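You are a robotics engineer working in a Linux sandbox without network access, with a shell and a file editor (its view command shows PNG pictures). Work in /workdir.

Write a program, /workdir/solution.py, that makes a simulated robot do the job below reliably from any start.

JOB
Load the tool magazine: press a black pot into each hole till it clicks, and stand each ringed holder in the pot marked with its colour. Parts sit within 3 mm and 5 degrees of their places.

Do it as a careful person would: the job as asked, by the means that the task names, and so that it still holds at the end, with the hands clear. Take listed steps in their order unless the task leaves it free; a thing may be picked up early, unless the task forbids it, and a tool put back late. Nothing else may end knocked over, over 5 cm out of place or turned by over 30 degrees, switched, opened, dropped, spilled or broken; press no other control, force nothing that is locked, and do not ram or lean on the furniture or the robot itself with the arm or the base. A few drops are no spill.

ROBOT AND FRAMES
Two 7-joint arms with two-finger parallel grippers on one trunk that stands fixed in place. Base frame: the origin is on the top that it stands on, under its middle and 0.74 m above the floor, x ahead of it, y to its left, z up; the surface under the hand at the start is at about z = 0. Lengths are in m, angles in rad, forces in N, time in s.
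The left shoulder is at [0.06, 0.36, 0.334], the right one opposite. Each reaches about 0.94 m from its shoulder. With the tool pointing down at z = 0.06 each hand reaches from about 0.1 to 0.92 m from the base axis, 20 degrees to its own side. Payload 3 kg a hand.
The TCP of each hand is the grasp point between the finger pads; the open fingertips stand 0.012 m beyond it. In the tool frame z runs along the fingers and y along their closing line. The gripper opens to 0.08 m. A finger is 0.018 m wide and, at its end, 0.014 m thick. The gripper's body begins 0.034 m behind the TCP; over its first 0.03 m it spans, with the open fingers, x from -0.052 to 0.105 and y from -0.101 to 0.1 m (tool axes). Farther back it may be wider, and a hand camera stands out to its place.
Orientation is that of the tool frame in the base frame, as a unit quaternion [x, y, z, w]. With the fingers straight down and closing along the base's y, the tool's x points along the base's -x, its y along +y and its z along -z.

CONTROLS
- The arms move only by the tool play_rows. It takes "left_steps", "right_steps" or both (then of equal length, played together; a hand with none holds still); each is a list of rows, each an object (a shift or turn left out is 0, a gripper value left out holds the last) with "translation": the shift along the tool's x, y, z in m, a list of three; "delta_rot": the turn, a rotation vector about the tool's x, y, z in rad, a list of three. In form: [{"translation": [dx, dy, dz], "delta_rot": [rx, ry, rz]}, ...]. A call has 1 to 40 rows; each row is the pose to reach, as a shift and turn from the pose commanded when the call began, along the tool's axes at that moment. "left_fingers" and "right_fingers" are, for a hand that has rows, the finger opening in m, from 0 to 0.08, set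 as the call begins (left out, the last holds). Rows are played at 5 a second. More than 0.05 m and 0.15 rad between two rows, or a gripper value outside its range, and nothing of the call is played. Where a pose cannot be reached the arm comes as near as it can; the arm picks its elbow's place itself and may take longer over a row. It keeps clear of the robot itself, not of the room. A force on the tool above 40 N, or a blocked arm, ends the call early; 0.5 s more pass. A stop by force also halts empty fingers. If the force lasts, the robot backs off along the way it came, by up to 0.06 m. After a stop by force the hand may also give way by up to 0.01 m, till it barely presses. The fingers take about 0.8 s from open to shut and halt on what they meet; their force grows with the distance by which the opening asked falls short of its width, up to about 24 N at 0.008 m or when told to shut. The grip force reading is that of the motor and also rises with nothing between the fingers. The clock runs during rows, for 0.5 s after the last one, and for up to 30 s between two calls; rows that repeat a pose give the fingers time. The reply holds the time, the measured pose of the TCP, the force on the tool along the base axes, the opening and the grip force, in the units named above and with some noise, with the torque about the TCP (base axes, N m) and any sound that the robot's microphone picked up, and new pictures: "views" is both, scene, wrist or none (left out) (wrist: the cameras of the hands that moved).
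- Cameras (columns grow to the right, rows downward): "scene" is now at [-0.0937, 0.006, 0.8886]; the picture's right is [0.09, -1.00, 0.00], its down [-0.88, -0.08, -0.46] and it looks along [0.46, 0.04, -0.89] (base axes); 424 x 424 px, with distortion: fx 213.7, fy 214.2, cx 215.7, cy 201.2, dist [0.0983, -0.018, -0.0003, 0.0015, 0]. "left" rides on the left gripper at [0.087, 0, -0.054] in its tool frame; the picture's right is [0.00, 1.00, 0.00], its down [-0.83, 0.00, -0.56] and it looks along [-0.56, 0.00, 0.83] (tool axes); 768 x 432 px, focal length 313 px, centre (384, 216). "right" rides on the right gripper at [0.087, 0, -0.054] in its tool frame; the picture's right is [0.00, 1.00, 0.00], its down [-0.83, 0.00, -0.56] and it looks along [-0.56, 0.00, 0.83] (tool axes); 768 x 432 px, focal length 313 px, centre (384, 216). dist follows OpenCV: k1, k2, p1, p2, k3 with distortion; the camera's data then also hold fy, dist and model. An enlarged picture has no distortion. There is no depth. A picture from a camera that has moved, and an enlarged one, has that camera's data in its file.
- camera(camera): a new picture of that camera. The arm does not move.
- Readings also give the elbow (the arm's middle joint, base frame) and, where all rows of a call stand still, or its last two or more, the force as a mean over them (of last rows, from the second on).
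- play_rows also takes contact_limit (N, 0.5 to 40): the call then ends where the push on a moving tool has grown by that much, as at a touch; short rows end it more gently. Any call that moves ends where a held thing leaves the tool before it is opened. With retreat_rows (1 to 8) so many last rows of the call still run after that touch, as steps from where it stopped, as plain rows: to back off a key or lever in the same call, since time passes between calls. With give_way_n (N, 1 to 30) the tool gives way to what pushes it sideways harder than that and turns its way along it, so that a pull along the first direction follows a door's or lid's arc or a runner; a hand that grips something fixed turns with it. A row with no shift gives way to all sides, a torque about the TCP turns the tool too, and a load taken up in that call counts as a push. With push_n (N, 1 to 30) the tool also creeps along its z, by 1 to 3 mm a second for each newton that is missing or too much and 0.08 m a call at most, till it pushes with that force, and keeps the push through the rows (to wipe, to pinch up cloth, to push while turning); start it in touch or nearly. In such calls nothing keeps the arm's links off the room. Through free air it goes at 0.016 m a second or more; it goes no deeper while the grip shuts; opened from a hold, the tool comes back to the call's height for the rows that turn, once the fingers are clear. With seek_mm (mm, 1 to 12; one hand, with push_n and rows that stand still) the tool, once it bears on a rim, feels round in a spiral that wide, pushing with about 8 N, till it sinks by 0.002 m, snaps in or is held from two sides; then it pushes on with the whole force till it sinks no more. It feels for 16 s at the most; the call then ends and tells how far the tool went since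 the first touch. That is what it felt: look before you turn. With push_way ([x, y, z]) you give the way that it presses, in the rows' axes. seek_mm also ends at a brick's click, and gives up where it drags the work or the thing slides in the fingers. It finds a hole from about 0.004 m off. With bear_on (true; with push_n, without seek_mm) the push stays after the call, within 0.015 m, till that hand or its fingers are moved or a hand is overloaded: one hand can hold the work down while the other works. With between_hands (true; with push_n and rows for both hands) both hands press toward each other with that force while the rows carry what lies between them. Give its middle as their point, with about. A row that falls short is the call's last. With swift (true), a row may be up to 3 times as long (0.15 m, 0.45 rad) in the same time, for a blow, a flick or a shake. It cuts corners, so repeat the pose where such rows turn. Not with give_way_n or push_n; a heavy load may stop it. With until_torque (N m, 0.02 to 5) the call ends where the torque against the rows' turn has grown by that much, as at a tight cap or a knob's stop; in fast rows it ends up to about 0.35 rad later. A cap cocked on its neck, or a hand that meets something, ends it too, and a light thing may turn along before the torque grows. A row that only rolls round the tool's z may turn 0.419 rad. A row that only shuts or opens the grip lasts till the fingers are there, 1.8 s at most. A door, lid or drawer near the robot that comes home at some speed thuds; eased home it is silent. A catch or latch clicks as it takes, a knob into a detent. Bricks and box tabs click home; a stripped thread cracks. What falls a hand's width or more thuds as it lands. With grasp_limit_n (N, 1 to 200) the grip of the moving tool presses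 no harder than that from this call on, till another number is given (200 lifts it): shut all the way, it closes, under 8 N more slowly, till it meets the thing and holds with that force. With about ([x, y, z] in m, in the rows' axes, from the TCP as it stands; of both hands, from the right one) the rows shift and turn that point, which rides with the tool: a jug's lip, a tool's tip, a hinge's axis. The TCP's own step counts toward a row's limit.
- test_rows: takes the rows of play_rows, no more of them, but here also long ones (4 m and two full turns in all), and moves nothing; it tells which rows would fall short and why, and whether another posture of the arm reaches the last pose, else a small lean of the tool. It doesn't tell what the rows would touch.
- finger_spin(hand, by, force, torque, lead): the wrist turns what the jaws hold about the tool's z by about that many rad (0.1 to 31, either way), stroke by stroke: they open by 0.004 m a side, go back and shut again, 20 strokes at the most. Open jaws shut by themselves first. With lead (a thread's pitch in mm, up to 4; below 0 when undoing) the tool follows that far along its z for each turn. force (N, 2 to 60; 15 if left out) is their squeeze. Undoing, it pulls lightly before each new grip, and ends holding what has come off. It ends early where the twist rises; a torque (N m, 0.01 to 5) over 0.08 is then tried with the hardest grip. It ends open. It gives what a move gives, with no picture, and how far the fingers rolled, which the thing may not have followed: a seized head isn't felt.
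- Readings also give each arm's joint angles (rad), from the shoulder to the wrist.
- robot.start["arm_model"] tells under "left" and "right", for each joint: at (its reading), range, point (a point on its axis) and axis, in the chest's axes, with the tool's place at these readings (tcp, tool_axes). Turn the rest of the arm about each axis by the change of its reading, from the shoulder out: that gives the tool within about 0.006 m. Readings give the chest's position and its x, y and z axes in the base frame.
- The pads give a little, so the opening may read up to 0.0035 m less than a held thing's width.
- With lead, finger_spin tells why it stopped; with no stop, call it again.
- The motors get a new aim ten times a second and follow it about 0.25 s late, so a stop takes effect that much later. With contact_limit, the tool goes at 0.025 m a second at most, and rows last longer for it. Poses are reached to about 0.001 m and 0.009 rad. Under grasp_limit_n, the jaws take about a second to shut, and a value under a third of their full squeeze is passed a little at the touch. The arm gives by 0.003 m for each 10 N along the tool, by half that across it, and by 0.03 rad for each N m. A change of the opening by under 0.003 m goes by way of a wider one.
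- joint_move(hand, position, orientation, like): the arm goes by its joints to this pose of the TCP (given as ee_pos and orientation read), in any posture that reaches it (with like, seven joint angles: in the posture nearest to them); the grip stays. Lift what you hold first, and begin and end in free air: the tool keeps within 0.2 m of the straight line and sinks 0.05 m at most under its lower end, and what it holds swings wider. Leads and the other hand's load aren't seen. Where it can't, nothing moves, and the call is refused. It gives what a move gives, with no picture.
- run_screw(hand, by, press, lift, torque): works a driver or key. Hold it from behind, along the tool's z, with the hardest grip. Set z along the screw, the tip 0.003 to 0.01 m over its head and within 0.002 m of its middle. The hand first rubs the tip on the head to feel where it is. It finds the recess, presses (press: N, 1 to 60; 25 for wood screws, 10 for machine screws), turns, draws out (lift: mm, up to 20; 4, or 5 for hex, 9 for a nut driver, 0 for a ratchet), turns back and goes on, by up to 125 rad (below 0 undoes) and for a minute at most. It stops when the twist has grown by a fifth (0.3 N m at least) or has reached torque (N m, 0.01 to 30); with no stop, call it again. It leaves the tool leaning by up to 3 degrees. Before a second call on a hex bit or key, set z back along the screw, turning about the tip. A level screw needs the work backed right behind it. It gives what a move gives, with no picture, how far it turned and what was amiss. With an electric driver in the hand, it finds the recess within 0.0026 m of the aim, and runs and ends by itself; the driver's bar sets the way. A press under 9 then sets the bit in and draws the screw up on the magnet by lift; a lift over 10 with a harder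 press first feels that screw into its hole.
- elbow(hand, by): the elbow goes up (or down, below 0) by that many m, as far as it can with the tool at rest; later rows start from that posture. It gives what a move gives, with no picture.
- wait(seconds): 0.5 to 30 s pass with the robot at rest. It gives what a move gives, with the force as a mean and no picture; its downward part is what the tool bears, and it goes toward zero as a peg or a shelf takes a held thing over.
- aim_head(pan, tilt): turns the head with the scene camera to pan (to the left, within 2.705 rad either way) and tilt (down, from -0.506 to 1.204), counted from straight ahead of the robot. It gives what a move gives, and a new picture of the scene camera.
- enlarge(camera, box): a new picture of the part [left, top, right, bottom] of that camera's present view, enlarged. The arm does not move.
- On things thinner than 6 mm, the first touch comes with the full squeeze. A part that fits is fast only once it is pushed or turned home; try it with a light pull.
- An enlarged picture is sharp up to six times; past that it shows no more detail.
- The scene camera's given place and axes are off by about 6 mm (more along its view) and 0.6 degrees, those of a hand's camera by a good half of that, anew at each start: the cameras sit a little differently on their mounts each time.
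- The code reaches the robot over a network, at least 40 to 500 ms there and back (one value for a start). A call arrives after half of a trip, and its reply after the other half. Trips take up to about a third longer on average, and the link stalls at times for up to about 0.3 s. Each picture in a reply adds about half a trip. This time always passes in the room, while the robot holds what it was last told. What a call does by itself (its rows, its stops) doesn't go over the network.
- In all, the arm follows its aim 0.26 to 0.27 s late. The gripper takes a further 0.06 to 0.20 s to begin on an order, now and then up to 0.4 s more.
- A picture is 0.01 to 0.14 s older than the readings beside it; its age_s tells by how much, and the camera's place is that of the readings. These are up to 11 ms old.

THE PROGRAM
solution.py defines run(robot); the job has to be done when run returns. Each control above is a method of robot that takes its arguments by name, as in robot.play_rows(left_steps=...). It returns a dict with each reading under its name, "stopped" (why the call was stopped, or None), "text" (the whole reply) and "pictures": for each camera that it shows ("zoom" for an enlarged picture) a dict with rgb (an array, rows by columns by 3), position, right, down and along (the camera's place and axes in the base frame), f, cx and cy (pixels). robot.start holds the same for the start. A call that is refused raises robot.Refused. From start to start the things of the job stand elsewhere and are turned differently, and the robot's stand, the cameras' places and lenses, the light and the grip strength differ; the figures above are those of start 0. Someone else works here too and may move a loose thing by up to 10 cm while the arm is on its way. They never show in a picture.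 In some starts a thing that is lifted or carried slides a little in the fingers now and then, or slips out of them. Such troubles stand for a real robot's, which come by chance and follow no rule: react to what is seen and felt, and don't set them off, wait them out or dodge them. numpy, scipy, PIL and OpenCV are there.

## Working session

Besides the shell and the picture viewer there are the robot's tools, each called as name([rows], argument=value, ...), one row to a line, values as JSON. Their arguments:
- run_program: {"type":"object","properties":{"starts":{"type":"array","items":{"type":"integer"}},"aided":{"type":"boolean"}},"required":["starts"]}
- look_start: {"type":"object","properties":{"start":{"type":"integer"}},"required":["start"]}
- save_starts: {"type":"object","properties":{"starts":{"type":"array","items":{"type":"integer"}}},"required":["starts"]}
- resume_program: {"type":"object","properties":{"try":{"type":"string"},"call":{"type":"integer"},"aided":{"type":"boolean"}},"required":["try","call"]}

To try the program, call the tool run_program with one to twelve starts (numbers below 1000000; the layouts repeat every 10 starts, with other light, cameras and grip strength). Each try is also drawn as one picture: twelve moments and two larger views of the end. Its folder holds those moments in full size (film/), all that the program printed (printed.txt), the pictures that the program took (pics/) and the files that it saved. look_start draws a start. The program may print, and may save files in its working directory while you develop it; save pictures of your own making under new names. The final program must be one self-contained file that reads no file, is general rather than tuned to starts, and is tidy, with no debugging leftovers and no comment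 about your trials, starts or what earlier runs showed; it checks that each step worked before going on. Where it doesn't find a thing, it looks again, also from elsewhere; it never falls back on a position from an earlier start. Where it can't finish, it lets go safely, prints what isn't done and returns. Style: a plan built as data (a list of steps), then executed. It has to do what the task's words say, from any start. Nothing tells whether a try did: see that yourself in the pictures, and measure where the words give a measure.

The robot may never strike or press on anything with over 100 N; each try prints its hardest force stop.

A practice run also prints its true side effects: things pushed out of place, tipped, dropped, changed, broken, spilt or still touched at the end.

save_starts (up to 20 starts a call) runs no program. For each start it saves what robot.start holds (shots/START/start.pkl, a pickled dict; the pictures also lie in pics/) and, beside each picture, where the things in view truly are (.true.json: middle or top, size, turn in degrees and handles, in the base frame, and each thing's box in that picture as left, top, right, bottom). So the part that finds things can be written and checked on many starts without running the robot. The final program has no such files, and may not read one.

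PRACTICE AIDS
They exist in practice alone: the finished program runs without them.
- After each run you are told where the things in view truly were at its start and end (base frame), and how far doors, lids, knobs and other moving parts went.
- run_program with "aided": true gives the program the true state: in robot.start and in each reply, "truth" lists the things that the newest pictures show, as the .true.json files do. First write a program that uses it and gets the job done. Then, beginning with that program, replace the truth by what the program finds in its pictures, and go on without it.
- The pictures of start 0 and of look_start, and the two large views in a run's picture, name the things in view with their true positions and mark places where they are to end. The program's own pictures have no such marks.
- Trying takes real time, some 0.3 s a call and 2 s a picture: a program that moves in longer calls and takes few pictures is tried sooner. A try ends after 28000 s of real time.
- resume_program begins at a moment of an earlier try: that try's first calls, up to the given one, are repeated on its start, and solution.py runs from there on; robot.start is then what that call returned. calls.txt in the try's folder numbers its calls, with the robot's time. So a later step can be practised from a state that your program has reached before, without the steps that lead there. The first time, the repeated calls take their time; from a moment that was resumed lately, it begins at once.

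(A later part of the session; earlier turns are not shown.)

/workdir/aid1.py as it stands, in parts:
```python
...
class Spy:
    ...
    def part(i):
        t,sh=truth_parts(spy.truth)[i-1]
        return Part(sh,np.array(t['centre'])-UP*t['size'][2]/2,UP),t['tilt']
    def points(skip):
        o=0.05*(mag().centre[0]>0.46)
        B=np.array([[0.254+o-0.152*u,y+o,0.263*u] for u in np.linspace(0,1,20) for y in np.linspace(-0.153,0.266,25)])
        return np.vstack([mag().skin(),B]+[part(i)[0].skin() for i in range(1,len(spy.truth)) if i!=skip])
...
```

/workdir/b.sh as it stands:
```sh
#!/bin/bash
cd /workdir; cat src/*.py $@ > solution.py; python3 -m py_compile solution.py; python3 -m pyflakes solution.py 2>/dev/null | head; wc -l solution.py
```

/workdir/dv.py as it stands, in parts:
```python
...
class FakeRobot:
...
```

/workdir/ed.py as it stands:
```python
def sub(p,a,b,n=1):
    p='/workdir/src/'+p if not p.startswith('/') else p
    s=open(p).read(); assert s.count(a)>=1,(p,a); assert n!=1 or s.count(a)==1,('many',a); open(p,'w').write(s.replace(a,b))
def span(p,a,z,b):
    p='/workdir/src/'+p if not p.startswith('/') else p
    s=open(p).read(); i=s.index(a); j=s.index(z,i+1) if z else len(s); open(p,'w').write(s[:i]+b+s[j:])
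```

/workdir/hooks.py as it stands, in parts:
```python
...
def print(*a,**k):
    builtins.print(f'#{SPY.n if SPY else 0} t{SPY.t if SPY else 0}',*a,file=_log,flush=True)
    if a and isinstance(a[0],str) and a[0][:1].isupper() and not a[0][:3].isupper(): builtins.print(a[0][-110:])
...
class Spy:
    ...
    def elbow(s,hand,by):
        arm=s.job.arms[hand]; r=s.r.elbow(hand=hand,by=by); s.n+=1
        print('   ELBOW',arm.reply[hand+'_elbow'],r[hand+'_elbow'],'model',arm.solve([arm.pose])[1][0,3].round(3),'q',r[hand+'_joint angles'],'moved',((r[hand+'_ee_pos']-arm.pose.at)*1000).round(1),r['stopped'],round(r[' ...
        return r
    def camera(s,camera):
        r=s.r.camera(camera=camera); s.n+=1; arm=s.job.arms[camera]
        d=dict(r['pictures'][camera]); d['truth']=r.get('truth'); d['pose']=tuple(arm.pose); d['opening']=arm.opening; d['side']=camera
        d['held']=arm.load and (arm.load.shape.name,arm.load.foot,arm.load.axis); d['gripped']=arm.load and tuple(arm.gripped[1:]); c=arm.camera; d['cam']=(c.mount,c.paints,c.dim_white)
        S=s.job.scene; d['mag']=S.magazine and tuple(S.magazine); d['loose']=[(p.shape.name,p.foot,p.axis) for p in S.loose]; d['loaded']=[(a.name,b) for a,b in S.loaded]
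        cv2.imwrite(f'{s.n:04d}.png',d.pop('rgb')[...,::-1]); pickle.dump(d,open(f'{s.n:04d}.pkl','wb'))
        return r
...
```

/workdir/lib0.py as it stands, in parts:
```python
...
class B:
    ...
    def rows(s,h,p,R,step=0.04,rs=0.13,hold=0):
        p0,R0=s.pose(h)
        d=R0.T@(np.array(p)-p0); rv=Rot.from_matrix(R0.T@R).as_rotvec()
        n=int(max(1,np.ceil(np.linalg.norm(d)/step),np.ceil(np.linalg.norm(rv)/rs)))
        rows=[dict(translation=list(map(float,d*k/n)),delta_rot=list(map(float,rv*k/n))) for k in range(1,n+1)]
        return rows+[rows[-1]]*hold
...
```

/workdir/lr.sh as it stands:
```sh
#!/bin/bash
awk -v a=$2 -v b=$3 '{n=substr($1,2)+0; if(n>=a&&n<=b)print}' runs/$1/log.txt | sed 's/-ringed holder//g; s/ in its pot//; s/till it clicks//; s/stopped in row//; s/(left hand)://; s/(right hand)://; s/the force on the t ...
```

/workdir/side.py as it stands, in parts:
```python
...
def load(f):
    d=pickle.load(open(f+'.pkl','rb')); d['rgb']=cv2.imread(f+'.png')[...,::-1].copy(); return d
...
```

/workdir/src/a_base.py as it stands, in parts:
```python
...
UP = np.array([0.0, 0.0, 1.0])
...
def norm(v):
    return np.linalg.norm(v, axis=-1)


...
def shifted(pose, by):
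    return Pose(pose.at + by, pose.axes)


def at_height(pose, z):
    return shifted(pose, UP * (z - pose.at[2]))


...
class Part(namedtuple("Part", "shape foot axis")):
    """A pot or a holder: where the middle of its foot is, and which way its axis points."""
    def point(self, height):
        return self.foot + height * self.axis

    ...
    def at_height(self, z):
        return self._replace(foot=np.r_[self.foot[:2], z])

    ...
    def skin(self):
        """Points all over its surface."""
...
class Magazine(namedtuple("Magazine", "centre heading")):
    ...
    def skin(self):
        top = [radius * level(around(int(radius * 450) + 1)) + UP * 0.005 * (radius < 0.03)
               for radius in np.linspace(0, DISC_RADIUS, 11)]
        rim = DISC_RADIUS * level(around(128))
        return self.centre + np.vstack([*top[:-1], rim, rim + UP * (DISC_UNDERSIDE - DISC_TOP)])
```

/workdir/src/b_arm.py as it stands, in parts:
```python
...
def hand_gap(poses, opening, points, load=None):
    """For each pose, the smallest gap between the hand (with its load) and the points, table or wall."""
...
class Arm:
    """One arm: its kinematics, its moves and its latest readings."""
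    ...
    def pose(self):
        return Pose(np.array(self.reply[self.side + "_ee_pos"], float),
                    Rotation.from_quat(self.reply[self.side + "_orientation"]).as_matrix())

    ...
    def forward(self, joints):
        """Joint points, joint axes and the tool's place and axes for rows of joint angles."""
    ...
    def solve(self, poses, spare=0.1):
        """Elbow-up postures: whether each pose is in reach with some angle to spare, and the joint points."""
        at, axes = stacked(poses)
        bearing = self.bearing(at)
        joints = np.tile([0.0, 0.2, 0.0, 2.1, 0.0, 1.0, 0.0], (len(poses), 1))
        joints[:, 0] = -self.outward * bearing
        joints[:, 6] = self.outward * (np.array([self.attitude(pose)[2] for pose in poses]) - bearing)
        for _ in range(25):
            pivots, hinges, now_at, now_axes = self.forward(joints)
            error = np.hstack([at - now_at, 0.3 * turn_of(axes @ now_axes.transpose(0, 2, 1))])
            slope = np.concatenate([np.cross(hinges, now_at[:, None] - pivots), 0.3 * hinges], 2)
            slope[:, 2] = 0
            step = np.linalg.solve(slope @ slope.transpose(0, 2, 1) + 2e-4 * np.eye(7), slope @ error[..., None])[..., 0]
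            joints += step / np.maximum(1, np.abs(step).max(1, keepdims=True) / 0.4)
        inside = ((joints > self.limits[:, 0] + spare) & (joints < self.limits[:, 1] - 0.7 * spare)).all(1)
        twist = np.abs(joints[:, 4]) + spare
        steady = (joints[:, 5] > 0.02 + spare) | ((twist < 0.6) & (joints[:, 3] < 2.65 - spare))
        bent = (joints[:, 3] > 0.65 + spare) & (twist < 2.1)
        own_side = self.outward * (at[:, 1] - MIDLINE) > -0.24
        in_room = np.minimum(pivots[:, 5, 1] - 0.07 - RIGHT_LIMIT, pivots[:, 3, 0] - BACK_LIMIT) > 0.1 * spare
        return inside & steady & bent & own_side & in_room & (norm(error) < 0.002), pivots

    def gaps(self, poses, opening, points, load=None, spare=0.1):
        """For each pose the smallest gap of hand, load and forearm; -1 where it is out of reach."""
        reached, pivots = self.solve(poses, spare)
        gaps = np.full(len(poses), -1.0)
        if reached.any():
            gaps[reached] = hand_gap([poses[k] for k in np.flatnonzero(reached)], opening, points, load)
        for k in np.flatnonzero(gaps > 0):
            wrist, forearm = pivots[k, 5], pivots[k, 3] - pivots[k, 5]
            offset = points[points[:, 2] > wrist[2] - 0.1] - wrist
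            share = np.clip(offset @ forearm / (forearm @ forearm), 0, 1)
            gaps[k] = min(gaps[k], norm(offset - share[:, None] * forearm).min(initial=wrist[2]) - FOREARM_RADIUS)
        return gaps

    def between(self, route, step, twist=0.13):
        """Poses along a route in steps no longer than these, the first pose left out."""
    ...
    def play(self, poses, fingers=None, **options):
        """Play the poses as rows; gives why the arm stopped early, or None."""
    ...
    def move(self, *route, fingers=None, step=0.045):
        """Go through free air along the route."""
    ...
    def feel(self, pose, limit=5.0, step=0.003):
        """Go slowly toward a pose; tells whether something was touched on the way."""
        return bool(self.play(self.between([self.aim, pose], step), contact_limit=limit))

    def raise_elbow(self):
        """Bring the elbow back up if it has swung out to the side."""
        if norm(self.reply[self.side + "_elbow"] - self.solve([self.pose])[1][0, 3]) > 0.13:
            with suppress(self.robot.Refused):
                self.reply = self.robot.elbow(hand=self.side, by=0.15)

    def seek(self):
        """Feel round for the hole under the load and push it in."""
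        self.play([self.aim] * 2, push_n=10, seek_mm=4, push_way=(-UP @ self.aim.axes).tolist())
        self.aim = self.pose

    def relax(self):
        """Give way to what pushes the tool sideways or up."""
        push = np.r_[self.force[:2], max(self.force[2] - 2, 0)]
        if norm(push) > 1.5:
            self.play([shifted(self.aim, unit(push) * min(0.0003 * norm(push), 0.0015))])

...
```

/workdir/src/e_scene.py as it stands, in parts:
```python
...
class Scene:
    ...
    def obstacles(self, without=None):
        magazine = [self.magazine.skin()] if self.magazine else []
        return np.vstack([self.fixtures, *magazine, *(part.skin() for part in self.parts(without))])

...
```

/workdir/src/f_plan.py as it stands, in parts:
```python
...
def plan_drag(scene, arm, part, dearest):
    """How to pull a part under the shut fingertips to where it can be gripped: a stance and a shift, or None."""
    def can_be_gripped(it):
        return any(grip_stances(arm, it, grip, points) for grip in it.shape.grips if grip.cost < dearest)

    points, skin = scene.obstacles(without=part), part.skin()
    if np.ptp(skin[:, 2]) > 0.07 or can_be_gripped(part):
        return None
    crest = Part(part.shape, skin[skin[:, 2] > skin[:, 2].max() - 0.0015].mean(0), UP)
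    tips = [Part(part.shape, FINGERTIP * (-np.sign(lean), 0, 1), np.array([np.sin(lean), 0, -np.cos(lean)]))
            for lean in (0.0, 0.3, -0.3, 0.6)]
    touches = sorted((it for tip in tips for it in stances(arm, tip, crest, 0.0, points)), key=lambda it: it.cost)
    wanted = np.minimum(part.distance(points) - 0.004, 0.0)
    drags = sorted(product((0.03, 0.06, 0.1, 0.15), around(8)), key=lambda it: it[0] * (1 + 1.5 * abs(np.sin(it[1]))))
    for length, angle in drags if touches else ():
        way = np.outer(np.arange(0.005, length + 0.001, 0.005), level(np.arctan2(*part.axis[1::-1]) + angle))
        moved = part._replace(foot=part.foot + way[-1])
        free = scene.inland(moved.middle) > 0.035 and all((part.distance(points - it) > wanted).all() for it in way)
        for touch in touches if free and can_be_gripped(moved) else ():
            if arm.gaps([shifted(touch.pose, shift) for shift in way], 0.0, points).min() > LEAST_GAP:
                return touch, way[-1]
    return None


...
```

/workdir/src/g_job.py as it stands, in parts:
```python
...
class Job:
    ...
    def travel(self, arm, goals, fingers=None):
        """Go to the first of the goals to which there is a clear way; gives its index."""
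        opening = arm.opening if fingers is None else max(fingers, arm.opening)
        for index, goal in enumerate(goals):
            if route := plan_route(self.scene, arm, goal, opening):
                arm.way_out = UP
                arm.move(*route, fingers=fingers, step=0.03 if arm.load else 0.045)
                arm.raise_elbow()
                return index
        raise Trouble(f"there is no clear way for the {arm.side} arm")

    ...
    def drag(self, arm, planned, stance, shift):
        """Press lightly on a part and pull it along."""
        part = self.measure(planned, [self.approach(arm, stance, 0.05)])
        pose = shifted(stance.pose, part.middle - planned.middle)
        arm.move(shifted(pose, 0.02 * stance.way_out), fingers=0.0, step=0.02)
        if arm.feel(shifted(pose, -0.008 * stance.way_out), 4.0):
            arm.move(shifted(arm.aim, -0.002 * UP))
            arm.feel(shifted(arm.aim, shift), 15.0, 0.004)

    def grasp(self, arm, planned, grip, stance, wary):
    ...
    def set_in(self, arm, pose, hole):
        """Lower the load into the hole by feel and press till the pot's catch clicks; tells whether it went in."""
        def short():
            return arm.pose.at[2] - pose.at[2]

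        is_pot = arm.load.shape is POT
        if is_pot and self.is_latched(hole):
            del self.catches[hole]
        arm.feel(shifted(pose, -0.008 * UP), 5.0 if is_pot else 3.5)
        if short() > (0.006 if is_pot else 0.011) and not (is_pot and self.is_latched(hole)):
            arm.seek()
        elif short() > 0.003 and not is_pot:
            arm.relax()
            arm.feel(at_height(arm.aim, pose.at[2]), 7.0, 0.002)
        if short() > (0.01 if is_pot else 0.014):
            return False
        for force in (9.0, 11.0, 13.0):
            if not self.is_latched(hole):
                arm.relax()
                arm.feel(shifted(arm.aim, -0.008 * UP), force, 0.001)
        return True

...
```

```bash
cd /workdir && cat sim.py | head -120; cat dv.py
```

```text
# dry kinematic simulation of the Job logic (no vision), with random drops
exec(open('/workdir/dv.py').read())
import builtins,copy
MODE=os.environ.get('MODE','')
RUNS={0:'014_start20',1:'011_start1',2:'011_start2',3:'014_start33',4:'012_start24',5:'014_start25',6:'014_start36',7:'012_start27',8:'014_start28',9:'014_start29'}
def settled(p):
    if p.shape is POT and 1.5<p.tilt<2: return resting(POT,np.r_[p.middle[:2],0],unit(unit(p.axis*(1,1,0))+.25*UP))
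    return p
class Dry:
    Refused=KeyError
    def __init__(s,L,seed,pd):
        s.start=FakeRobot(L).start; s.r=dict(s.start); s.rng=np.random.default_rng(seed*10+L); s.pd=pd; s.held=None; s.n=0; s.log=[]; s.expo=[]; s.drops=0
        s.S=lscene(sorted(glob.glob(f'/workdir/runs/{RUNS[L]}/scene*.pk'))[0]); s.S.loose=[p if p.shape is not POT else Part(POT,p.foot,UP) for p in s.S.loose]; s.truth=list(s.S.loose)
    def elbow(s,**k): return s.r
    def drop(s,part):
        S=copy.copy(s.job.scene); S.loose=s.truth; pts=S.obstacles()
        for i in range(300):
            c=part.middle+np.r_[s.rng.normal(size=2)*.05,0]; up=s.rng.random()<(.4 if part.shape is POT else .2)
            if S.inland(c)<.02: continue
            ax=UP if up else level(s.rng.uniform(0,6.3))
            if part.shape is POT and not up: ax=-UP if s.rng.random()<.5 else unit(ax+.25*UP)
            p=resting(part.shape,np.r_[c[:2],0],ax); p=p._replace(foot=p.foot-UP*p.skin()[:,2].min())
            onrack=norm((S.fixtures-np.r_[c[:2],.022])).min()<.007; r=norm((c-S.magazine.centre)[:2])
            p=p._replace(foot=p.foot+UP*(.044 if r<.13 else .022 if onrack else 0))
            if not .13<r<.157 and p.distance(pts).min()>-.0005 and S.may_hold(p.middle,POT): break
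        s.truth.append(p); s.drops+=1; s.log.append(f'DROP {p.shape.name} {p.middle.round(3)} {p.axis.round(2)}')
    def play_rows(s,**k):
        side='left' if 'left_steps' in k else 'right'; arm=s.job.arms[side]; rows=k[side+'_steps']; r=s.r=dict(s.r); r['stopped']=None; r['heard']=None; s.n+=1
        if s.n>1500: raise RuntimeError('endless')
        pose=lambda row:Pose(arm.aim.at+arm.aim.axes@row['translation'],arm.aim.axes@turn(row['delta_rot']))
        P=pose(rows[-1]); f=k.get(side+'_fingers')
        if s.held is not None and arm.load:
            if 'contact_limit' in k:
                p=s.held.carried_to(P); M=s.job.scene.magazine
                z=(DISC_TOP+p.shape.seat-p.foot[2]) if norm((M.spots(HOLE_CIRCLE)-p.foot)[:,:2]).min()<.005 else -p.skin()[:,2].min()
                if z>0: P=shifted(P,z*UP); r['stopped']='touch'; r['heard']='snap' if p.shape is POT and p.foot[2]>.012 and p.tilt<.1 else None
            elif f is None and len(rows)>6:
                Q=[s.held.carried_to(pose(x)) for x in rows]
                if Q[0].shape is not POT: s.expo+=[(s.job.scene.inland(q.middle),q.skin()[:,2].min()) for q in Q]
                if s.rng.random()<s.pd and (Q[0].shape is POT)==(MODE=='p'):
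                    i=s.rng.integers(len(rows)); P=pose(rows[i]); s.drop(Q[i]); s.held=None; r[side+'_opening']=0.; r['stopped']='left the tool'
        if f is not None:
            if f==0 and s.held is None:
                c=[p for p in s.truth if p.distance(P.at+.004*P.axes[:,2])<.006]
                r[side+'_opening']=0.
                if c:
                    s.held=c[0].seen_from(P); s.truth=[p for p in s.truth if p is not c[0]]; r[side+'_opening']=s.width
            elif f>0:
                if s.held is not None and r[side+'_opening']<.06 and f<.079: s.truth.append(settled(s.held.carried_to(P))); s.held=None
                r[side+'_opening']=f
        r[side+'_ee_pos']=P.at; r[side+'_orientation']=Rotation.from_matrix(P.axes).as_quat(); r[side+'_force']=[0,0,0]
        return r
class DJob(Job):
    def calibrate(j,arm): j.scene=j.robot.S; j.table_pictures(arm,SURVEY); j.magazine_pictures(arm)
    def check_surroundings(j,*a): pass
    def measure(j,part,views):
        j.scene.loose=[p for p in j.scene.loose if p is not part]+[settled(part)]; return j.scene.loose[-1]
    def measure_load(j,*a,**k): pass
    def inspect(j): j.magazine_pictures(j.arms['left'])
    def grasp(j,arm,part,grip,st,wary):
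        j.robot.log.append(f'pick {part.shape.name} {arm.side} lean {np.degrees(grip.lean):.0f} h {grip.height:.3f} cost {st.cost:.1f}'); j.robot.width=grip.width; Job.grasp(j,arm,part,grip,st,wary)
    def drag(j,arm,part,st,shift):
        R=j.robot; R.log.append(f'drag {shift.round(2)}'); T=[p._replace(foot=p.foot+shift) if norm(p.foot-part.foot)<.003 else p for p in R.truth]; R.truth=[]
        try: Job.drag(j,arm,part,st,shift)
        finally: R.truth=T
    def line_up(j,arm,place):
        j.robot.log.append(f'put {place.hole} tilt {place.part.tilt:.1f}'); return Job.line_up(j,arm,place)
class NoView:
    def hide(s,p): pass
Arm.look=lambda s:NoView(); Arm.raise_elbow=lambda s:None; Scene.map_table=lambda s,v:None; Scene.refit_magazine=lambda *a:True
def one(a):
    L,seed,pd=a; R=Dry(L,seed,pd); t=time.time()
    def upd(S,views,held):
        S.loose=[p for p in R.truth if not any(sh is p.shape and S.is_seated(p,h) for sh,h in S.loaded)]; return S.missing(held)
    Scene.update=upd
    globals()['print']=lambda *x:R.log.append(' '.join(map(str,x)))
    j=R.job=DJob(R,build_plan())
    if MODE=='h':
        R.S.loaded={(POT,h) for h in range(9)}; R.truth=[p for p in R.truth if p.shape is not POT]; j.catches={h:'snap' for h in range(9)}
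    if MODE=='p': j.plan=j.plan[:9]
    for st in (j.execute,j.finish):
        try: st()
        except Trouble as e: R.log.append('STOP '+str(e))
        except Exception as e:
            import traceback; R.log.append('CRASH '+traceback.format_exc()[-500:]); break
    und=[s.shape.name for s in j.plan if not j.is_done(s)]; S=j.scene
    open(f'/workdir/sim/{L}_{seed}.txt','w').write('\n'.join(R.log))
    pickle.dump((tuple(S.magazine),S.board and tuple(S.board),S.bare,S.edge,S.fixtures,[(p.shape.name,p.foot,p.axis) for p in S.loose],[(a.name,b) for a,b in S.loaded]),open(f'/workdir/sim/{L}_{seed}.pk','wb'))
    e=np.array(R.expo+[(1,0)])
    return L,seed,und,R.drops,sum(l.startswith('pick') for l in R.log),[l for l in R.log if l[:4] in('STOP','CRAS','Once') or (l[:3]=='Try' and 'slipped' not in l)],round(time.time()-t),(len(e),int((e[:,0]<.06).sum()),int((e[:,1]>.1).sum())),[(p.middle.round(3).tolist(),p.axis.round(1).tolist()) for p in S.loose if p.shape.name in und]
if __name__=='__main__':
    from multiprocessing import Pool
    os.makedirs('/workdir/sim',exist_ok=True); pd=float(sys.argv[1]); seeds=eval(sys.argv[2]); Ls=eval(sys.argv[3]) if len(sys.argv)>3 else range(10)
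    with Pool(os.cpu_count()) as P: res=P.map(one,[(L,s,pd) for s in seeds for L in Ls],1)
    for r in res:
        if pd==0 or r[2] or r[5]: builtins.print(*r[:5],Counter(x[-60:] if x[:4]!='CRAS' else x for x in r[5]) or '',r[-1])
    builtins.print('runs',len(res),'drops',sum(r[3] for r in res),'failed',sum(bool(r[2]) for r in res))
import glob,pickle,time,sys,os,json
exec(''.join(open(f).read() for f in sorted(glob.glob('/workdir/src/*.py'))))
np.set_printoptions(suppress=True,linewidth=200)
def loadv(f,cam):
    d=pickle.load(open(f[:-4]+'.pkl','rb')); d['rgb']=cv2.imread(f[:-4]+'.png')[...,::-1]
    v=View(d,cam,Pose(*d['pose']),d['opening']); v.d=d; v.name=os.path.basename(f)[:-4]; return v
def calib(run,say=False):
    out={}
    for side in('left','right'):
        cam=Camera(); vs=[v for v in (loadv(f,cam) for f in sorted(glob.glob(run+'/*_cal.png'))) if v.d['side']==side]
        t=time.time(); ms=[spot_magazine(v) for v in vs]
        learn_paints(vs,ms)
        vs+=[v for v in (loadv(f,cam) for f in sorted(glob.glob(run+'/*_survey.png'))) if v.d['side']==side]
        m,a,n=fit_magazine(vs,ms[0],calibrate=True)
        if say: print(run,side,(m.centre*1000).round(1),np.degrees(m.heading).round(2),vs[0].d['truth'][0]['centre'],a,n,(cam.mount*1000).round(1),round(time.time()-t,2))
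        out[side]=(cam,m)
    return out
def ccalib(run):
    f=run+'/calib.pk'
    if not os.path.exists(f):
        C=calib(run); pickle.dump({s:(c.mount,(c.paints,c.dim_white),tuple(m)) for s,(c,m) in C.items()},open(f,'wb'))
    out={}
    for s,(a,b,m) in pickle.load(open(f,'rb')).items():
        c=Camera(); c.mount,(c.paints,c.dim_white)=a,b; out[s]=(c,Magazine(*m))
    return out
def views_of(run,pat):
    C=ccalib(run); out=[]
    for f in sorted(glob.glob(f'{run}/*{pat}*.png')):
        if not os.path.exists(f[:-4]+'.pkl'): continue
        side=pickle.load(open(f[:-4]+'.pkl','rb'))['side']; v=loadv(f,C[side][0]); v.mag=C[side][1]; v.side=side; out.append(v)
    return out
def tparts(truth):
    out=[]
    for t in truth[1:]:
        sh=POT if 'pot' in t['name'] else HOLDERS[t['name'].split('-')[0]]
        out.append((Part(sh,np.array(t['centre'])-UP*t['size'][2]/2,UP),t))
    return out
def draw(v,part,size=200,reach=0.0015,txt=''):
    c=v.project(part.point(0.013 if part.shape is POT else 0.055)); r=v.scale(part.middle)*(0.04 if part.shape is POT else 0.07); k=size/(2*r)
    im=cv2.warpAffine(v.rgb[...,::-1].astype(np.uint8),np.array([[k,0,size/2-k*c[0]],[0,k,size/2-k*c[1]]]),(size,size),flags=cv2.INTER_CUBIC)
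    if part.shape is POT: im=(255*(im/255.)**0.6).astype(np.uint8)
    local,tg,kinds=outline(part,v); P=v.project(part.foot+local@turn(swing(UP,part.axis)).T)
    for p,kd in zip(P,kinds):
        a=(p-c)*k+size/2; cv2.circle(im,tuple(np.round(a).astype(int)),1,[(0,255,0),(255,255,0),(0,0,255),(255,0,255)][kd],-1)
    cv2.putText(im,txt,(2,12),0,0.4,(0,255,255),1)
    return im
def sheet(ims,cols,f='v/m1.png'):
    ims=ims+[ims[0]*0]*(-len(ims)%cols); cv2.imwrite(f,np.vstack([np.hstack(ims[i:i+cols]) for i in range(0,len(ims),cols)]))

def hv(f):
    d=pickle.load(open(f[:-4]+'.pkl','rb')); c=Camera(); c.mount,c.paints,c.dim_white=d['cam']; v=loadv(f,c); v.pose=Pose(*d['pose'])
    v.held=d['held'] and Part(SH(d['held'][0]),*d['held'][1:]); v.loose=[Part(SH(a),b,c) for a,b,c in d['loose']]; v.mag=d['mag'] and Magazine(*d['mag']); return v
def SH(n): return POT if n=='pot' else HOLDERS[n]
def terr(v,part):
    T=[t for t in v.d['truth'] or [] if part.shape.name in t['name'].replace('-',' ').split()]
    if not T: return None,None
    t=min(T,key=lambda t:norm(part.point(t['size'][2]/2)-t['centre'])); e=part.point(t['size'][2]/2)-t['centre']
    return (e,t['tilt']) if norm(e)<0.03 else (None,None)
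class FakeRobot:
    def __init__(s,n=0): s.start=pickle.load(open(f'/workdir/shots/{n}/start.pkl','rb'))
def lscene(f):
    m,b,bare,edge,fx,loose,loaded=pickle.load(open(f,'rb')); S=Scene(); S.magazine=Magazine(*m); S.board=b and Pose(*b); S.bare,S.edge,S.fixtures=bare,edge,fx
    S.loose=[Part(SH(a),b,c) for a,b,c in loose]; S.loaded={(SH(a),b) for a,b in loaded}; return S
def state(R,n,sc=34):
    R='runs/'+R+'/'; v=hv(R+f'{n:04d}.png'); S=lscene(R+f'scene{sc:04d}.pk'); S.loose=v.loose; S.loaded={(SH(a),b) for a,b in v.d['loaded']}; S.magazine=v.mag
    arm=Arm(FakeRobot(),v.d['side']); arm.aim=v.pose; arm.load=v.held; return v,S,arm
```

```bash
cd /workdir && awk '$1>=343&&$1<=346' runs/015_start42/q.txt | cut -c1-60; awk '$1>=535&&$1<=539' runs/015_start44/q.txt | cut -c1-60; cat > x1.py <<'EOF'

def run(robot):
    np.set_printoptions(suppress=True,linewidth=200)
    import pickle
    if 'arm_model' not in robot.start: robot.start['arm_model']=pickle.load(open('/workdir/shots/2/start.pkl','rb'))['arm_model']
    arm=min((Arm(robot,s) for s in ('left','right')),key=lambda a:a.pose.at[2])
    def show(): print(arm.pose.at.round(4),arm.force,[(t['centre'],t['tilt']) for t in arm.reply['truth'] if norm(t['centre']-arm.pose.at)<.09],arm.reply['time'])
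    show()
    for f in (6,10,10,14):
        P=arm.between([arm.aim,shifted(arm.aim,np.array([-.0246,-.0042,0]))],.005)
        print(arm.play([arm.aim]*3+P,push_n=f,push_way=(-UP@arm.aim.axes).tolist())); arm.aim=arm.pose; show()
    arm.move(at_height(arm.aim,.25))
EOF
./b.sh x1.py
```

```text
343 right 0.418 0.238 0.074 0.1907 -0.1098 0.4942 1.121 0.79
344 right 0.418 0.239 0.052 0.1957 -0.1043 0.4846 1.114 0.83
345 right 0.418 0.239 0.052 0.1957 -0.1043 0.4846 1.114 0.83
346 right 0.319 0.221 0.049 0.1568 -0.1153 0.5266 1.218 0.68
536 left 0.266 0.312 0.076 0.1426 0.3408 0.6504 0.265 0.005 
537 left 0.265 0.312 0.057 0.1673 0.3358 0.6408 0.265 0.082 
538 left 0.265 0.313 0.057 0.1646 0.3381 0.6407 0.264 0.082 
539 left 0.359 0.344 0.055 0.2148 0.3381 0.6207 0.199 0.244 
1772 solution.py
```

resume_program(try="015_start42", call=344, aided=true)

```text
start 42: the program crashed; ended at 543 s after 5 calls; force stops 0; side effects: none; picture: runs/017_start42/film.png
truly, at the start (base frame, m): tool magazine middle [0.495, 0.094, 0.025], turned 88.0 degrees; red-ringed holder middle [0.623, 0.557, 0.057], turned 175.0 degrees; teal-ringed holder middle [0.692, 0.286, 0.057], turned -36.0 degrees; yellow-ringed holder middle [0.339, 0.412, 0.053], turned 140.0 degrees; purple-ringed holder middle [0.556, 0.524, 0.064], turned -25.0 degrees; green-ringed holder middle [0.684, 0.206, 0.058], turned 11.0 degrees; orange-ringed holder middle [0.477, 0.438, 0.062], turned 90.0 degrees; blue-ringed holder middle [0.697, 0.415, 0.058], turned -22.0 degrees; pink-ringed holder middle [0.448, 0.529, 0.051], turned -176.0 degrees; white-ringed holder middle [0.361, 0.339, 0.05], turned 42.0 degrees; magazine pot middle [0.613, -0.258, 0.018], turned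 90.0 degrees; magazine pot middle [0.687, -0.149, 0.013], turned -67.0 degrees; magazine pot middle [0.613, -0.122, 0.018], turned 90.0 degrees; magazine pot middle [0.545, -0.258, 0.018], turned 90.0 degrees; magazine pot middle [0.391, -0.125, 0.013], turned -170.0 degrees; magazine pot middle [0.545, -0.122, 0.018], turned 90.0 degrees
truly, at the end (base frame, m): tool magazine middle [0.495, 0.094, 0.025], turned 88.0 degrees; red-ringed holder middle [0.623, 0.557, 0.057], turned 175.0 degrees; yellow-ringed holder middle [0.339, 0.412, 0.053], turned 140.0 degrees; purple-ringed holder middle [0.556, 0.524, 0.064], turned -25.0 degrees; green-ringed holder middle [0.684, 0.206, 0.058], turned 11.0 degrees; orange-ringed holder middle [0.477, 0.438, 0.062], turned 90.0 degrees; blue-ringed holder middle [0.422, 0.233, 0.02], turned -76.0 degrees; white-ringed holder middle [0.361, 0.339, 0.05], turned 42.0 degrees; magazine pot middle [0.438, 0.005, 0.041], turned -67.0 degrees; magazine pot middle [0.6, 0.089, 0.041], turned 90.0 degrees; magazine pot middle [0.395, 0.062, 0.041], turned 117.0 degrees; magazine pot middle [0.578, 0.158, 0.041], turned 90.0 degrees; magazine pot middle [0.398, 0.134, 0.041], turned -155.0 degrees; leaflet middle [0.18, 0.098, 0.133], turned 93.0 degrees; transport carrier middle [0.545, 0.37, 0.013], turned 90.0 degrees
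[0.4178 0.239  0.0518] [1.  0.2 1.2] [([0.457, 0.246, 0.02], 90), ([0.446, 0.187, 0.041], 0)] 532.3
None
[0.3946 0.2354 0.053 ] [0.3 0.4 9.2] [([0.44, 0.243, 0.029], 75), ([0.446, 0.187, 0.041], 0)] 534.5
None
[0.3716 0.2311 0.0514] [4.2 0.2 9. ] [([0.418, 0.233, 0.03], 73), ([0.446, 0.187, 0.041], 0)] 536.8
None
[0.3436 0.2258 0.0389] [0.3 0.4 0.4] [([0.422, 0.233, 0.02], 90)] 539.1
None
[0.3274 0.2233 0.0125] [12.9 -1.3 13.2] [] 541.4
Traceback (most recent call last):
  File "solution.py", line 1772, in run
    arm.move(at_height(arm.aim,.25))
    ~~~~~~~~^^^^^^^^^^^^^^^^^^^^^^^^
  File "solution.py", line 413, in move
    raise Trouble(f"the {self.side} arm fell short by {norm(miss) * 1000:.0f} mm")
<run_path>.Trouble: the right arm fell short by 11 mm
```

```bash
cd /workdir && cat > t30.py <<'EOF'
exec(open('dv.py').read())
for R in sys.argv[1:]:
    L=[l.split() for l in open(f'runs/{R}/q.txt')]
    out=[]
    for side in('left','right'):
        A=np.array([[float(x) for x in [l[0]]+l[2:]] for l in L if l[1]==side]); q=A[:,7:]
        d=np.abs(q[:,2]); jumps=[(int(A[i,0]),round(q[i,2],1)) for i in range(1,len(q)) if abs(q[i,2]-q[i-1,2])>.3]
        out.append(f"{side} n{len(q)} >.3:{(d>.3).mean():.2f} >.5:{(d>.5).mean():.2f} max {d.max():.2f} jumps {jumps[:8]}")
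    print(R,*out,sep='\n  ')
EOF
python3 t30.py 014_start20 014_start25 014_start28 014_start29 014_start33 014_start36 015_start41 015_start47 | sed 's/np.float64//g'
```

```text
014_start20
  left n142 >.3:0.32 >.5:0.01 max 0.54 jumps [(18, (-0.1)), (239, (-0.2)), (249, (0.3)), (267, (0.4)), (276, (0.0)), (286, (0.4)), (304, (0.5)), (311, (0.1))]
  right n132 >.3:0.22 >.5:0.01 max 0.51 jumps [(81, (0.4)), (110, (0.2)), (129, (0.1)), (167, (-0.1)), (189, (-0.5)), (193, (-0.1))]
014_start25
  left n151 >.3:0.16 >.5:0.03 max 0.70 jumps [(18, (-0.2)), (258, (-0.3)), (268, (0.2)), (294, (-0.4)), (304, (0.1)), (315, (-0.3)), (325, (0.4)), (334, (-0.1))]
  right n149 >.3:0.18 >.5:0.03 max 0.64 jumps [(146, (-0.3)), (182, (-0.5)), (201, (-0.6)), (472, (0.0))]
014_start28
  left n129 >.3:0.13 >.5:0.02 max 0.55 jumps [(256, (-0.1)), (266, (0.2)), (294, (-0.3)), (304, (0.0)), (329, (-0.4)), (339, (-0.0)), (352, (-0.5)), (362, (-0.1))]
  right n148 >.3:0.22 >.5:0.01 max 0.51 jumps [(165, (0.1)), (184, (-0.1)), (221, (-0.3)), (238, (-0.5))]
014_start29
  left n185 >.3:0.39 >.5:0.14 max 1.66 jumps [(269, (-0.2)), (279, (0.5)), (282, (-0.1)), (293, (-0.2)), (316, (0.2)), (333, (0.3)), (340, (0.0)), (358, (-0.4))]
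  right n120 >.3:0.40 >.5:0.00 max 0.50 jumps [(162, (-0.1))]
014_start33
  left n206 >.3:0.54 >.5:0.26 max 2.41 jumps [(267, (-0.2)), (349, (-0.1)), (422, (0.1)), (478, (0.6)), (525, (0.1)), (543, (0.6)), (659, (2.0)), (662, (2.4))]
  right n202 >.3:0.19 >.5:0.12 max 1.21 jumps [(150, (-0.1)), (191, (-0.4)), (328, (0.3)), (403, (0.1)), (658, (0.1))]
014_start36
  left n143 >.3:0.45 >.5:0.41 max 1.47 jumps [(228, (0.2)), (277, (-0.3)), (287, (0.2)), (314, (-0.2)), (331, (-1.0)), (339, (-1.2)), (341, (-0.7)), (353, (-1.5))]
  right n135 >.3:0.19 >.5:0.00 max 0.39 jumps [(156, (-0.1)), (217, (-0.4))]
015_start41
  left n88 >.3:0.56 >.5:0.34 max 0.84 jumps [(460, (-0.1)), (496, (-0.8)), (506, (-0.4)), (511, (-0.7)), (548, (-0.5))]
  right n298 >.3:0.37 >.5:0.17 max 2.34 jumps [(85, (-0.3)), (89, (-0.8)), (107, (-0.2)), (117, (-0.1)), (145, (0.4)), (211, (-0.2)), (219, (0.4)), (287, (0.2))]
015_start47
  left n242 >.3:0.32 >.5:0.11 max 0.79 jumps [(18, (-0.1)), (297, (-0.4)), (307, (0.2)), (312, (-0.2)), (349, (0.6)), (353, (0.3)), (369, (-0.1)), (377, (-0.4))]
  right n173 >.3:0.71 >.5:0.35 max 1.25 jumps [(87, (-0.6)), (133, (-0.7)), (163, (-1.0)), (171, (-0.9)), (182, (-1.2)), (207, (-0.7)), (241, (-0.8)), (277, (-0.8))]
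```

```bash
cd /workdir && python3 - <<'EOF'
from ed import *
sub('b_arm.py','''"""Elbow-up postures: whether each pose is in reach with some angle to spare, and the joint points."""''','''"""Elbow-up postures: whether each pose is in reach with an angle to spare, the joints' points and angles."""''')
sub('b_arm.py',"& (norm(error) < 0.002), pivots","& (norm(error) < 0.002), pivots, joints")
sub('b_arm.py',"reached, pivots = self.solve(poses, spare)","reached, pivots, _ = self.solve(poses, spare)")
EOF
cat > t30.py <<'EOF'
exec(open('dv.py').read())
for R in sys.argv[1:]:
    L=[l.split() for l in open(f'runs/{R}/q.txt')]
    out=[]
    for side in('left','right'):
        arm=Arm(FakeRobot(int(R[-1])),side)
        A=np.array([[float(x) for x in [l[0]]+l[2:]] for l in L if l[1]==side]); q=A[:,7:]
        piv,_,at,ax=arm.forward(q); P=list(map(Pose,at,ax)); ok,p2,q2=arm.solve(P)
        d=norm(piv[:,3]-p2[:,3]); dq=np.abs(q-q2).max(1)
        dev=np.array([arm.forward(np.linspace(a,b,9))[2]-c for a,b,c in zip(q,q2,at)])
        m=norm(dev).max(1); s=-dev[...,2].min(1)
        big=d>.12
        out.append(f"{side} d>.08:{(d>.08).mean():.2f} >.12:{(d>.12).mean():.2f} >.16:{(d>.16).mean():.2f} max {d.max():.2f} dq>.7 {(dq>.7).mean():.2f}; "+' '.join(f'({d[i]:.2f},{dq[i]:.1f},{m[i]*1000:.0f},{s[i]*1000:.0f})' for i in np.flatnonzero(big|(dq>.7))[::12]))
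    print(R,*out,sep='\n  ')
EOF
python3 t30.py 014_start20 014_start25 014_start29 014_start33 014_start36 015_start41 015_start47
```

```text
014_start20
  left d>.08:0.00 >.12:0.00 >.16:0.00 max 0.07 dq>.7 0.00; 
  right d>.08:0.00 >.12:0.00 >.16:0.00 max 0.06 dq>.7 0.00; 
014_start25
  left d>.08:0.00 >.12:0.00 >.16:0.00 max 0.05 dq>.7 0.00; 
  right d>.08:0.01 >.12:0.00 >.16:0.00 max 0.09 dq>.7 0.00; 
014_start29
  left d>.08:0.05 >.12:0.02 >.16:0.02 max 0.31 dq>.7 0.08; (0.30,1.7,103,-0) (0.05,0.7,7,-0)
  right d>.08:0.00 >.12:0.00 >.16:0.00 max 0.06 dq>.7 0.00; 
014_start33
  left d>.08:0.04 >.12:0.01 >.16:0.00 max 0.13 dq>.7 0.05; (0.07,0.8,16,16)
  right d>.08:0.04 >.12:0.01 >.16:0.00 max 0.17 dq>.7 0.06; (0.08,0.8,21,20)
014_start36
  left d>.08:0.27 >.12:0.06 >.16:0.01 max 0.27 dq>.7 0.23; (0.11,1.0,20,0) (0.12,0.7,20,17) (0.07,0.8,14,13)
  right d>.08:0.00 >.12:0.00 >.16:0.00 max 0.05 dq>.7 0.00; 
015_start41
  left d>.08:0.05 >.12:0.00 >.16:0.00 max 0.10 dq>.7 0.16; (0.06,0.9,10,-0) (0.06,0.7,12,12)
  right d>.08:0.11 >.12:0.05 >.16:0.04 max 0.28 dq>.7 0.11; (0.07,0.9,11,-0) (0.08,0.8,21,21) (0.22,2.2,172,161)
015_start47
  left d>.08:0.05 >.12:0.00 >.16:0.00 max 0.15 dq>.7 0.04; (0.15,0.9,38,31)
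  right d>.08:0.21 >.12:0.05 >.16:0.05 max 0.18 dq>.7 0.16; (0.09,0.9,13,-0) (0.06,0.9,14,13) (0.08,0.8,9,-0)
```

```bash
cd /workdir && python3 - <<'EOF'
from ed import *
span('b_arm.py','    def raise_elbow(self):','    def relax(self):','''    def straighten(self, points):
        """Bring the arm back to its elbow-up posture if it has drifted from it, keeping clear of the points."""
        pose, joints = self.pose, np.array(self.reply[self.side + "_joint angles"])
        reached, pivots, upright = (rows[0] for rows in self.solve([pose], spare=0.0))
        elbow_off = norm(pivots[3] - self.reply[self.side + "_elbow"])
        sweep = list(map(Pose, *self.forward(np.linspace(joints, upright, 12))[2:]))
        has_room = reached and not self.load and hand_gap(sweep, self.opening, points).min() > 0.02
        with suppress(self.robot.Refused):
            if has_room and (elbow_off > 0.1 or np.abs(upright - joints).max() > 0.75):
                self.reply = self.robot.joint_move(hand=self.side, position=pose.at.tolist(), like=upright.tolist(),
                                                   orientation=Rotation.from_matrix(pose.axes).as_quat().tolist())
                self.aim = self.pose
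            elif elbow_off > 0.13:
                self.reply = self.robot.elbow(hand=self.side, by=0.15)

    def press(self, poses, **options):
        """Play the poses while pushing down."""
        self.play([self.aim, self.aim, *poses], push_n=10, push_way=(-UP @ self.aim.axes).tolist(), **options)
        self.aim = self.pose

''')
sub('g_job.py','''        opening = arm.opening if fingers is None else max(fingers, arm.opening)
''','''        opening = arm.opening if fingers is None else max(fingers, arm.opening)
        arm.straighten(self.scene.obstacles())
''')
sub('g_job.py','arm.raise_elbow()','arm.straighten(self.scene.obstacles())')
sub('g_job.py','arm.seek()','arm.press([], seek_mm=4)')
sub('g_job.py','''            arm.move(shifted(arm.aim, -0.002 * UP))
            arm.feel(shifted(arm.aim, shift), 15.0, 0.004)
''','''            touch = arm.pose
            for pose in arm.between([touch, shifted(touch, shift)], 0.016):
                if arm.pose.at[2] > touch.at[2] - 0.005:
                    arm.press(arm.between([arm.aim, at_height(pose, arm.aim.at[2])], 0.006))
            arm.relax()
''')
sub('g_job.py','"""Press lightly on a part and pull it along."""','"""Press on a part and pull it along, for as long as the fingertips stay on it."""')
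sub('f_plan.py','''    crest = Part(part.shape, skin[skin[:, 2] > skin[:, 2].max() - 0.0015].mean(0), UP)
''','''    crest = Part(part.shape, part.point(np.mean(part.shape.sections[1][:2])), UP).at_height(skin[:, 2].max())
''')
sub('/workdir/sim.py','Arm.raise_elbow=lambda s:None','Arm.straighten=lambda s,p:None')
sub('/workdir/hooks.py','''    def camera(s,camera):''','''    def joint_move(s,**k):
        hand=k['hand']; arm=s.job.arms[hand]; r=s.r.joint_move(**k); s.n+=1
        print('   ELBOW reset',hand,np.round(arm.reply[hand+'_joint angles'],1),np.round(r[hand+'_joint angles'],1),'at',arm.pose.at.round(2),((r[hand+'_ee_pos']-arm.pose.at)*1000).round(),r['stopped'],round(r['time']-s.t,1))
        return r
    def camera(s,camera):''')
EOF
./lr.sh 015_start47 385 620 | grep -v "   measure\|   load" | cut -c1-170 | head -70
```

```text
#386 t612.4 load [-1.2 -0.4 67.7] [ 0.005 -0. -1. ] [0.67] op 0.0166 err [0.3 0.2 1.7] tilt 0.3/1
#388 t617.7 load [-1.2 -0.5 68.5] [ 0.005 0. -1. ] [0.59] op 0.0166 err [-0.1 -0.2 1.2] tilt 0.3/1
#390 t618.9 load [-1.2 -0.7 68. ] [ 0.005 0. -1. ] [0.61] op 0.0166 err [-0.3 -0.2 1. ] tilt 0.2/1
#392 t620.8 lined 8 [0.579 0.023 0.034] tcp [0.5796 0.0239 0.102 ] off [-0. 0.3 34.1] q [ 0.7 0.47 -0.13 1.96 0.07 0.72 -1.56]
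#393 t624.1 None 14 changed F [0.1, -0.7, -2.3] tcp [0.5796 0.0237 0.1032]
#396 t627.0 measure [0.5788 0.0231 0.0337] [0.73, 0.75] err [-0.2 0.1 -0.3] tilt 0.0/0
#396 t627.0 CHOOSE orange left [0.476 0.438 0.008] tilt 0 lean 48 h 0.037 head 1.4 cost 0.4
#399 t636.2 measure [0.4772 0.4381 0.0073] [0.85, 0.82] err [0.2 0.1 1.3] tilt 0.0/0
#401 t638.1 measure [0.4767 0.4376 0.0069] [0.82, 0.83] err [-0.3 -0.4 0.9] tilt 0.0/0
#403 t641.1 measure [0.4768 0.4379 0.0057] [0.83, 0.75] err [-0.2 -0.1 -0.3] tilt 0.0/0
#407 t645.6 load [-28. 0.3 28.3] [ 0.74 -0.003 -0.673] [0.62] op 0.0393 err [ 0.3 -0.1 -0.7] tilt 0.6/0
#409 t650.9 load [-27.7 -0.1 28.2] [ 0.741 0.012 -0.672] [0.67] op 0.0393 err [-0.7 -0. -0.5] tilt 0.8/0
#410 t652.0 lined 5 [0.401 0.062 0.034] tcp [0.4018 0.0641 0.0735] off [ 0.5 -0.1 33.5] q [ 0.7 0.21 -0.17 2.55 1.56 0.8 0.55]
#411 t655.2 None 13 changed F [-0.6, 1.3, -0.6] tcp [0.4017 0.0643 0.0732]
#414 t658.6 measure [0.4014 0.0614 0.0339] [0.79, 0.83] err [ 0.4 -0.6 -0.1] tilt 0.0/0
#414 t658.6 CHOOSE red left [0.545 0.371 0.008] tilt 0 lean 0 h 0.078 head 1.4 cost 0.0
#416 t661.8 measure [0.5448 0.3705 0.0059] [0.82, 0.8] err [-0.2 0.5 -0.1] tilt 0.0/0
#418 t663.3 measure [0.5449 0.3706 0.0053] [0.85, 0.83] err [-0.1 0.6 -0.7] tilt 0.0/0
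#420 t666.3 measure [0.5449 0.3706 0.0055] [0.85, 0.81] err [-0.1 0.6 -0.5] tilt 0.0/0
#424 t670.8 load [-1.8 0.2 81.5] [ 0.002 0. -1. ] [0.72] op 0.0194 err [-0.3 -0.2 -0.3] tilt 0.2/0
#426 t674.8 LETGO red [0.576 0.228 0.152] 0.5
#427 t676.7 MOVED red [0.574, 0.218, 0.131] [0.617, 0.253, 0.032] 70 tcp [0.576 0.228 0.152]
#427 t676.7 Trying again: stand the red (dropped on purpose).
#437 t690.5 UPDATE missing [] 4 views 2.7s [('red', [0.62, 0.2, 0.014], 71)]
#439 t697.3 measure [0.6196 0.1988 0.0126] [0.77, 0.78] err [ 0.2 -0.2 -1.1] tilt 71.4/70
#441 t701.9 MOVED red [0.617, 0.253, 0.032] [0.617, 0.248, 0.031] 72 tcp [0.613 0.306 0.065]
#441 t701.9 None 10 changed F [-0.6, 0.4, 1.2] tcp [0.6133 0.3056 0.0651]
#443 t705.0 DRAG [0.618 0.241 0.028] [0.03 0.002 0. ] [ 0. 0. -1.] F [-1.2 -1.6 3.3]
#443 t705.0 Trying again: stand the red (its part had to be pulled clear first).
#453 t717.5 UPDATE missing [] 4 views 7.2s [('red', [0.594, 0.198, 0.014], 73)]
#453 t717.5 CHOOSE red left [0.594 0.198 0.014] tilt 73 lean 70 h 0.037 head -2.04 cost 2.6
#455 t731.4 measure [0.5942 0.1975 0.0128] [0.7, 0.71] err [ 0.1 -0. -0.5] tilt 72.9/73
#457 t733.5 measure [0.5939 0.1977 0.013 ] [0.72, 0.66] err [-0.1 0.2 -0.4] tilt 73.1/73
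#458 t736.4 None 10 changed F [0.3, 1.4, 0.2] tcp [0.612 0.2411 0.0439]
#458 t736.4 Trying again: stand the red (the hand touched something on its way to the part).
#468 t754.2 UPDATE missing [] 4 views 0.3s [('red', [0.594, 0.198, 0.014], 73)]
#468 t754.2 CHOOSE red left [0.594 0.198 0.014] tilt 73 lean 70 h 0.037 head -2.04 cost 2.7
#470 t761.3 measure [0.5941 0.1969 0.0129] [0.68, 0.66] err [ 0.1 -0.6 -0.6] tilt 73.2/73
#472 t763.4 measure [0.5937 0.1965 0.0138] [0.69, 0.74] err [-0.5 -0.5 -1.1] tilt 74.7/73
#474 t766.4 measure [0.5938 0.1971 0.014 ] [0.71, 0.64] err [-0.2 -0.1 -0.3] tilt 74.0/73
#478 t771.0 load [-33.5 -0.2 16.2] [ 0.935 -0.003 -0.353] [0.65] op 0.0393 err [-0.4 0.6 0.2] tilt 73.5/73
#478 t771.0 Trying again: stand the red (there is no clear way for the left arm).
#480 t780.9 load [-34.1 -0.4 15.9] [ 0.939 0.001 -0.345] [0.62, 0.55] op 0.0393 err [-0.6 -0.4 -0.4] tilt 73.9/73
#489 t797.0 UPDATE missing [] 4 views 0.3s []
#489 t797.0 Trying again: stand the red (there is no clear way for the left arm).
#491 t800.9 load [-31.7 -0.1 17.9] [ 0.925 -0.005 -0.379] [0.63, 0.67] op 0.0393 err [-1.5 -0.5 0.7] tilt 33.6/35
#499 t812.8 UPDATE missing [] 4 views 0.3s []
#500 t822.0 None 37 the arm was blocked; the comm F [0.9, 0.2, -3.4] tcp [0.3135 0.099 0.1985]
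#500 t822.0 Trying again: stand the red (the left arm was 37 the arm was blocked; the commanded pose is now the measured one).
#502 t823.2 load [-31.2 -0.7 16.9] [ 0.925 0.001 -0.38 ] [0.75, 0.75] op 0.0393 err [-0.5 0.6 2.4] tilt 0.1/1
#511 t843.7 UPDATE missing [] 4 views 0.3s []
#512 t853.0 None 37 the arm was blocked; the comm F [-0.1, -0.9, -3.4] tcp [0.3132 0.099 0.1996]
#512 t853.0 Trying again: stand the red (the left arm was 37 the arm was blocked; the commanded pose is now the measured one).
#514 t854.3 load [-30.6 -0.8 16. ] [ 0.929 0.005 -0.369] [0.74, 0.74] op 0.0393 err [-0.7 0.4 3.5] tilt 1.0/2
#522 t869.4 UPDATE missing [] 4 views 0.2s []
#524 t877.9 load [-32.1 0.2 17.3] [ 0.925 -0.003 -0.38 ] [0.63] op 0.0393 err [ 1.1 0.6 -0.1] tilt 89.2/90
#525 t879.2 lined None [0.349 0.501 0.02 ] tcp [0.3819 0.5172 0.0238] off [-0.4 -0.3 34.4] q [ 0.28 0.32 -0.68 2.57 0.34 0.75 -3.41]
#526 t882.5 None 14 changed F [0.2, 0.1, -3.5] tcp [0.3816 0.5171 0.0234]
#529 t887.0 measure [0.3458 0.5016 0.0196] [0.81, 0.82] err [-1. -0.4 -1.5] tilt 91.0/90
#529 t887.0 CHOOSE red left [0.346 0.502 0.02 ] tilt 91 lean 62 h 0.037 head -2.68 cost 1.7
#531 t889.5 measure [0.3446 0.5014 0.0195] [0.83, 0.83] err [-2.1 -0.7 -2.1] tilt 91.6/90
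#533 t892.1 measure [0.3457 0.5013 0.0209] [0.76, 0.75] err [-1.3 -0.4 -1.2] tilt 92.1/90
#535 t895.1 measure [0.3466 0.5017 0.0218] [0.79, 0.66] err [-0.4 0. -0.2] tilt 92.0/90
#539 t899.8 load [-33. -0. 22.4] [ 0.881 -0. -0.474] [0.3, 0.65] op 0.0395 err [-0.4 0.6 -0.9] tilt 91.8/90
#539 t899.8 Trying again: stand the red (there is no clear way for the left arm).
#541 t921.1 load [-32.3 0.4 23.9] [ 0.861 -0.006 -0.509] [0.64, 0.73] op 0.0395 err [-0.3 -0.3 0.8] tilt 89.5/90
#550 t936.0 UPDATE missing [] 4 views 0.2s []
#550 t936.0 Trying again: stand the red (there is no clear way for the left arm).
#552 t943.8 load [-34.3 0.2 25.6] [ 0.861 -0. -0.509] [0.66, 0.67] op 0.0395 err [ 1.4 -0.2 -3.3] tilt 25.4/26
#560 t953.2 UPDATE missing [] 4 views 0.3s []
```

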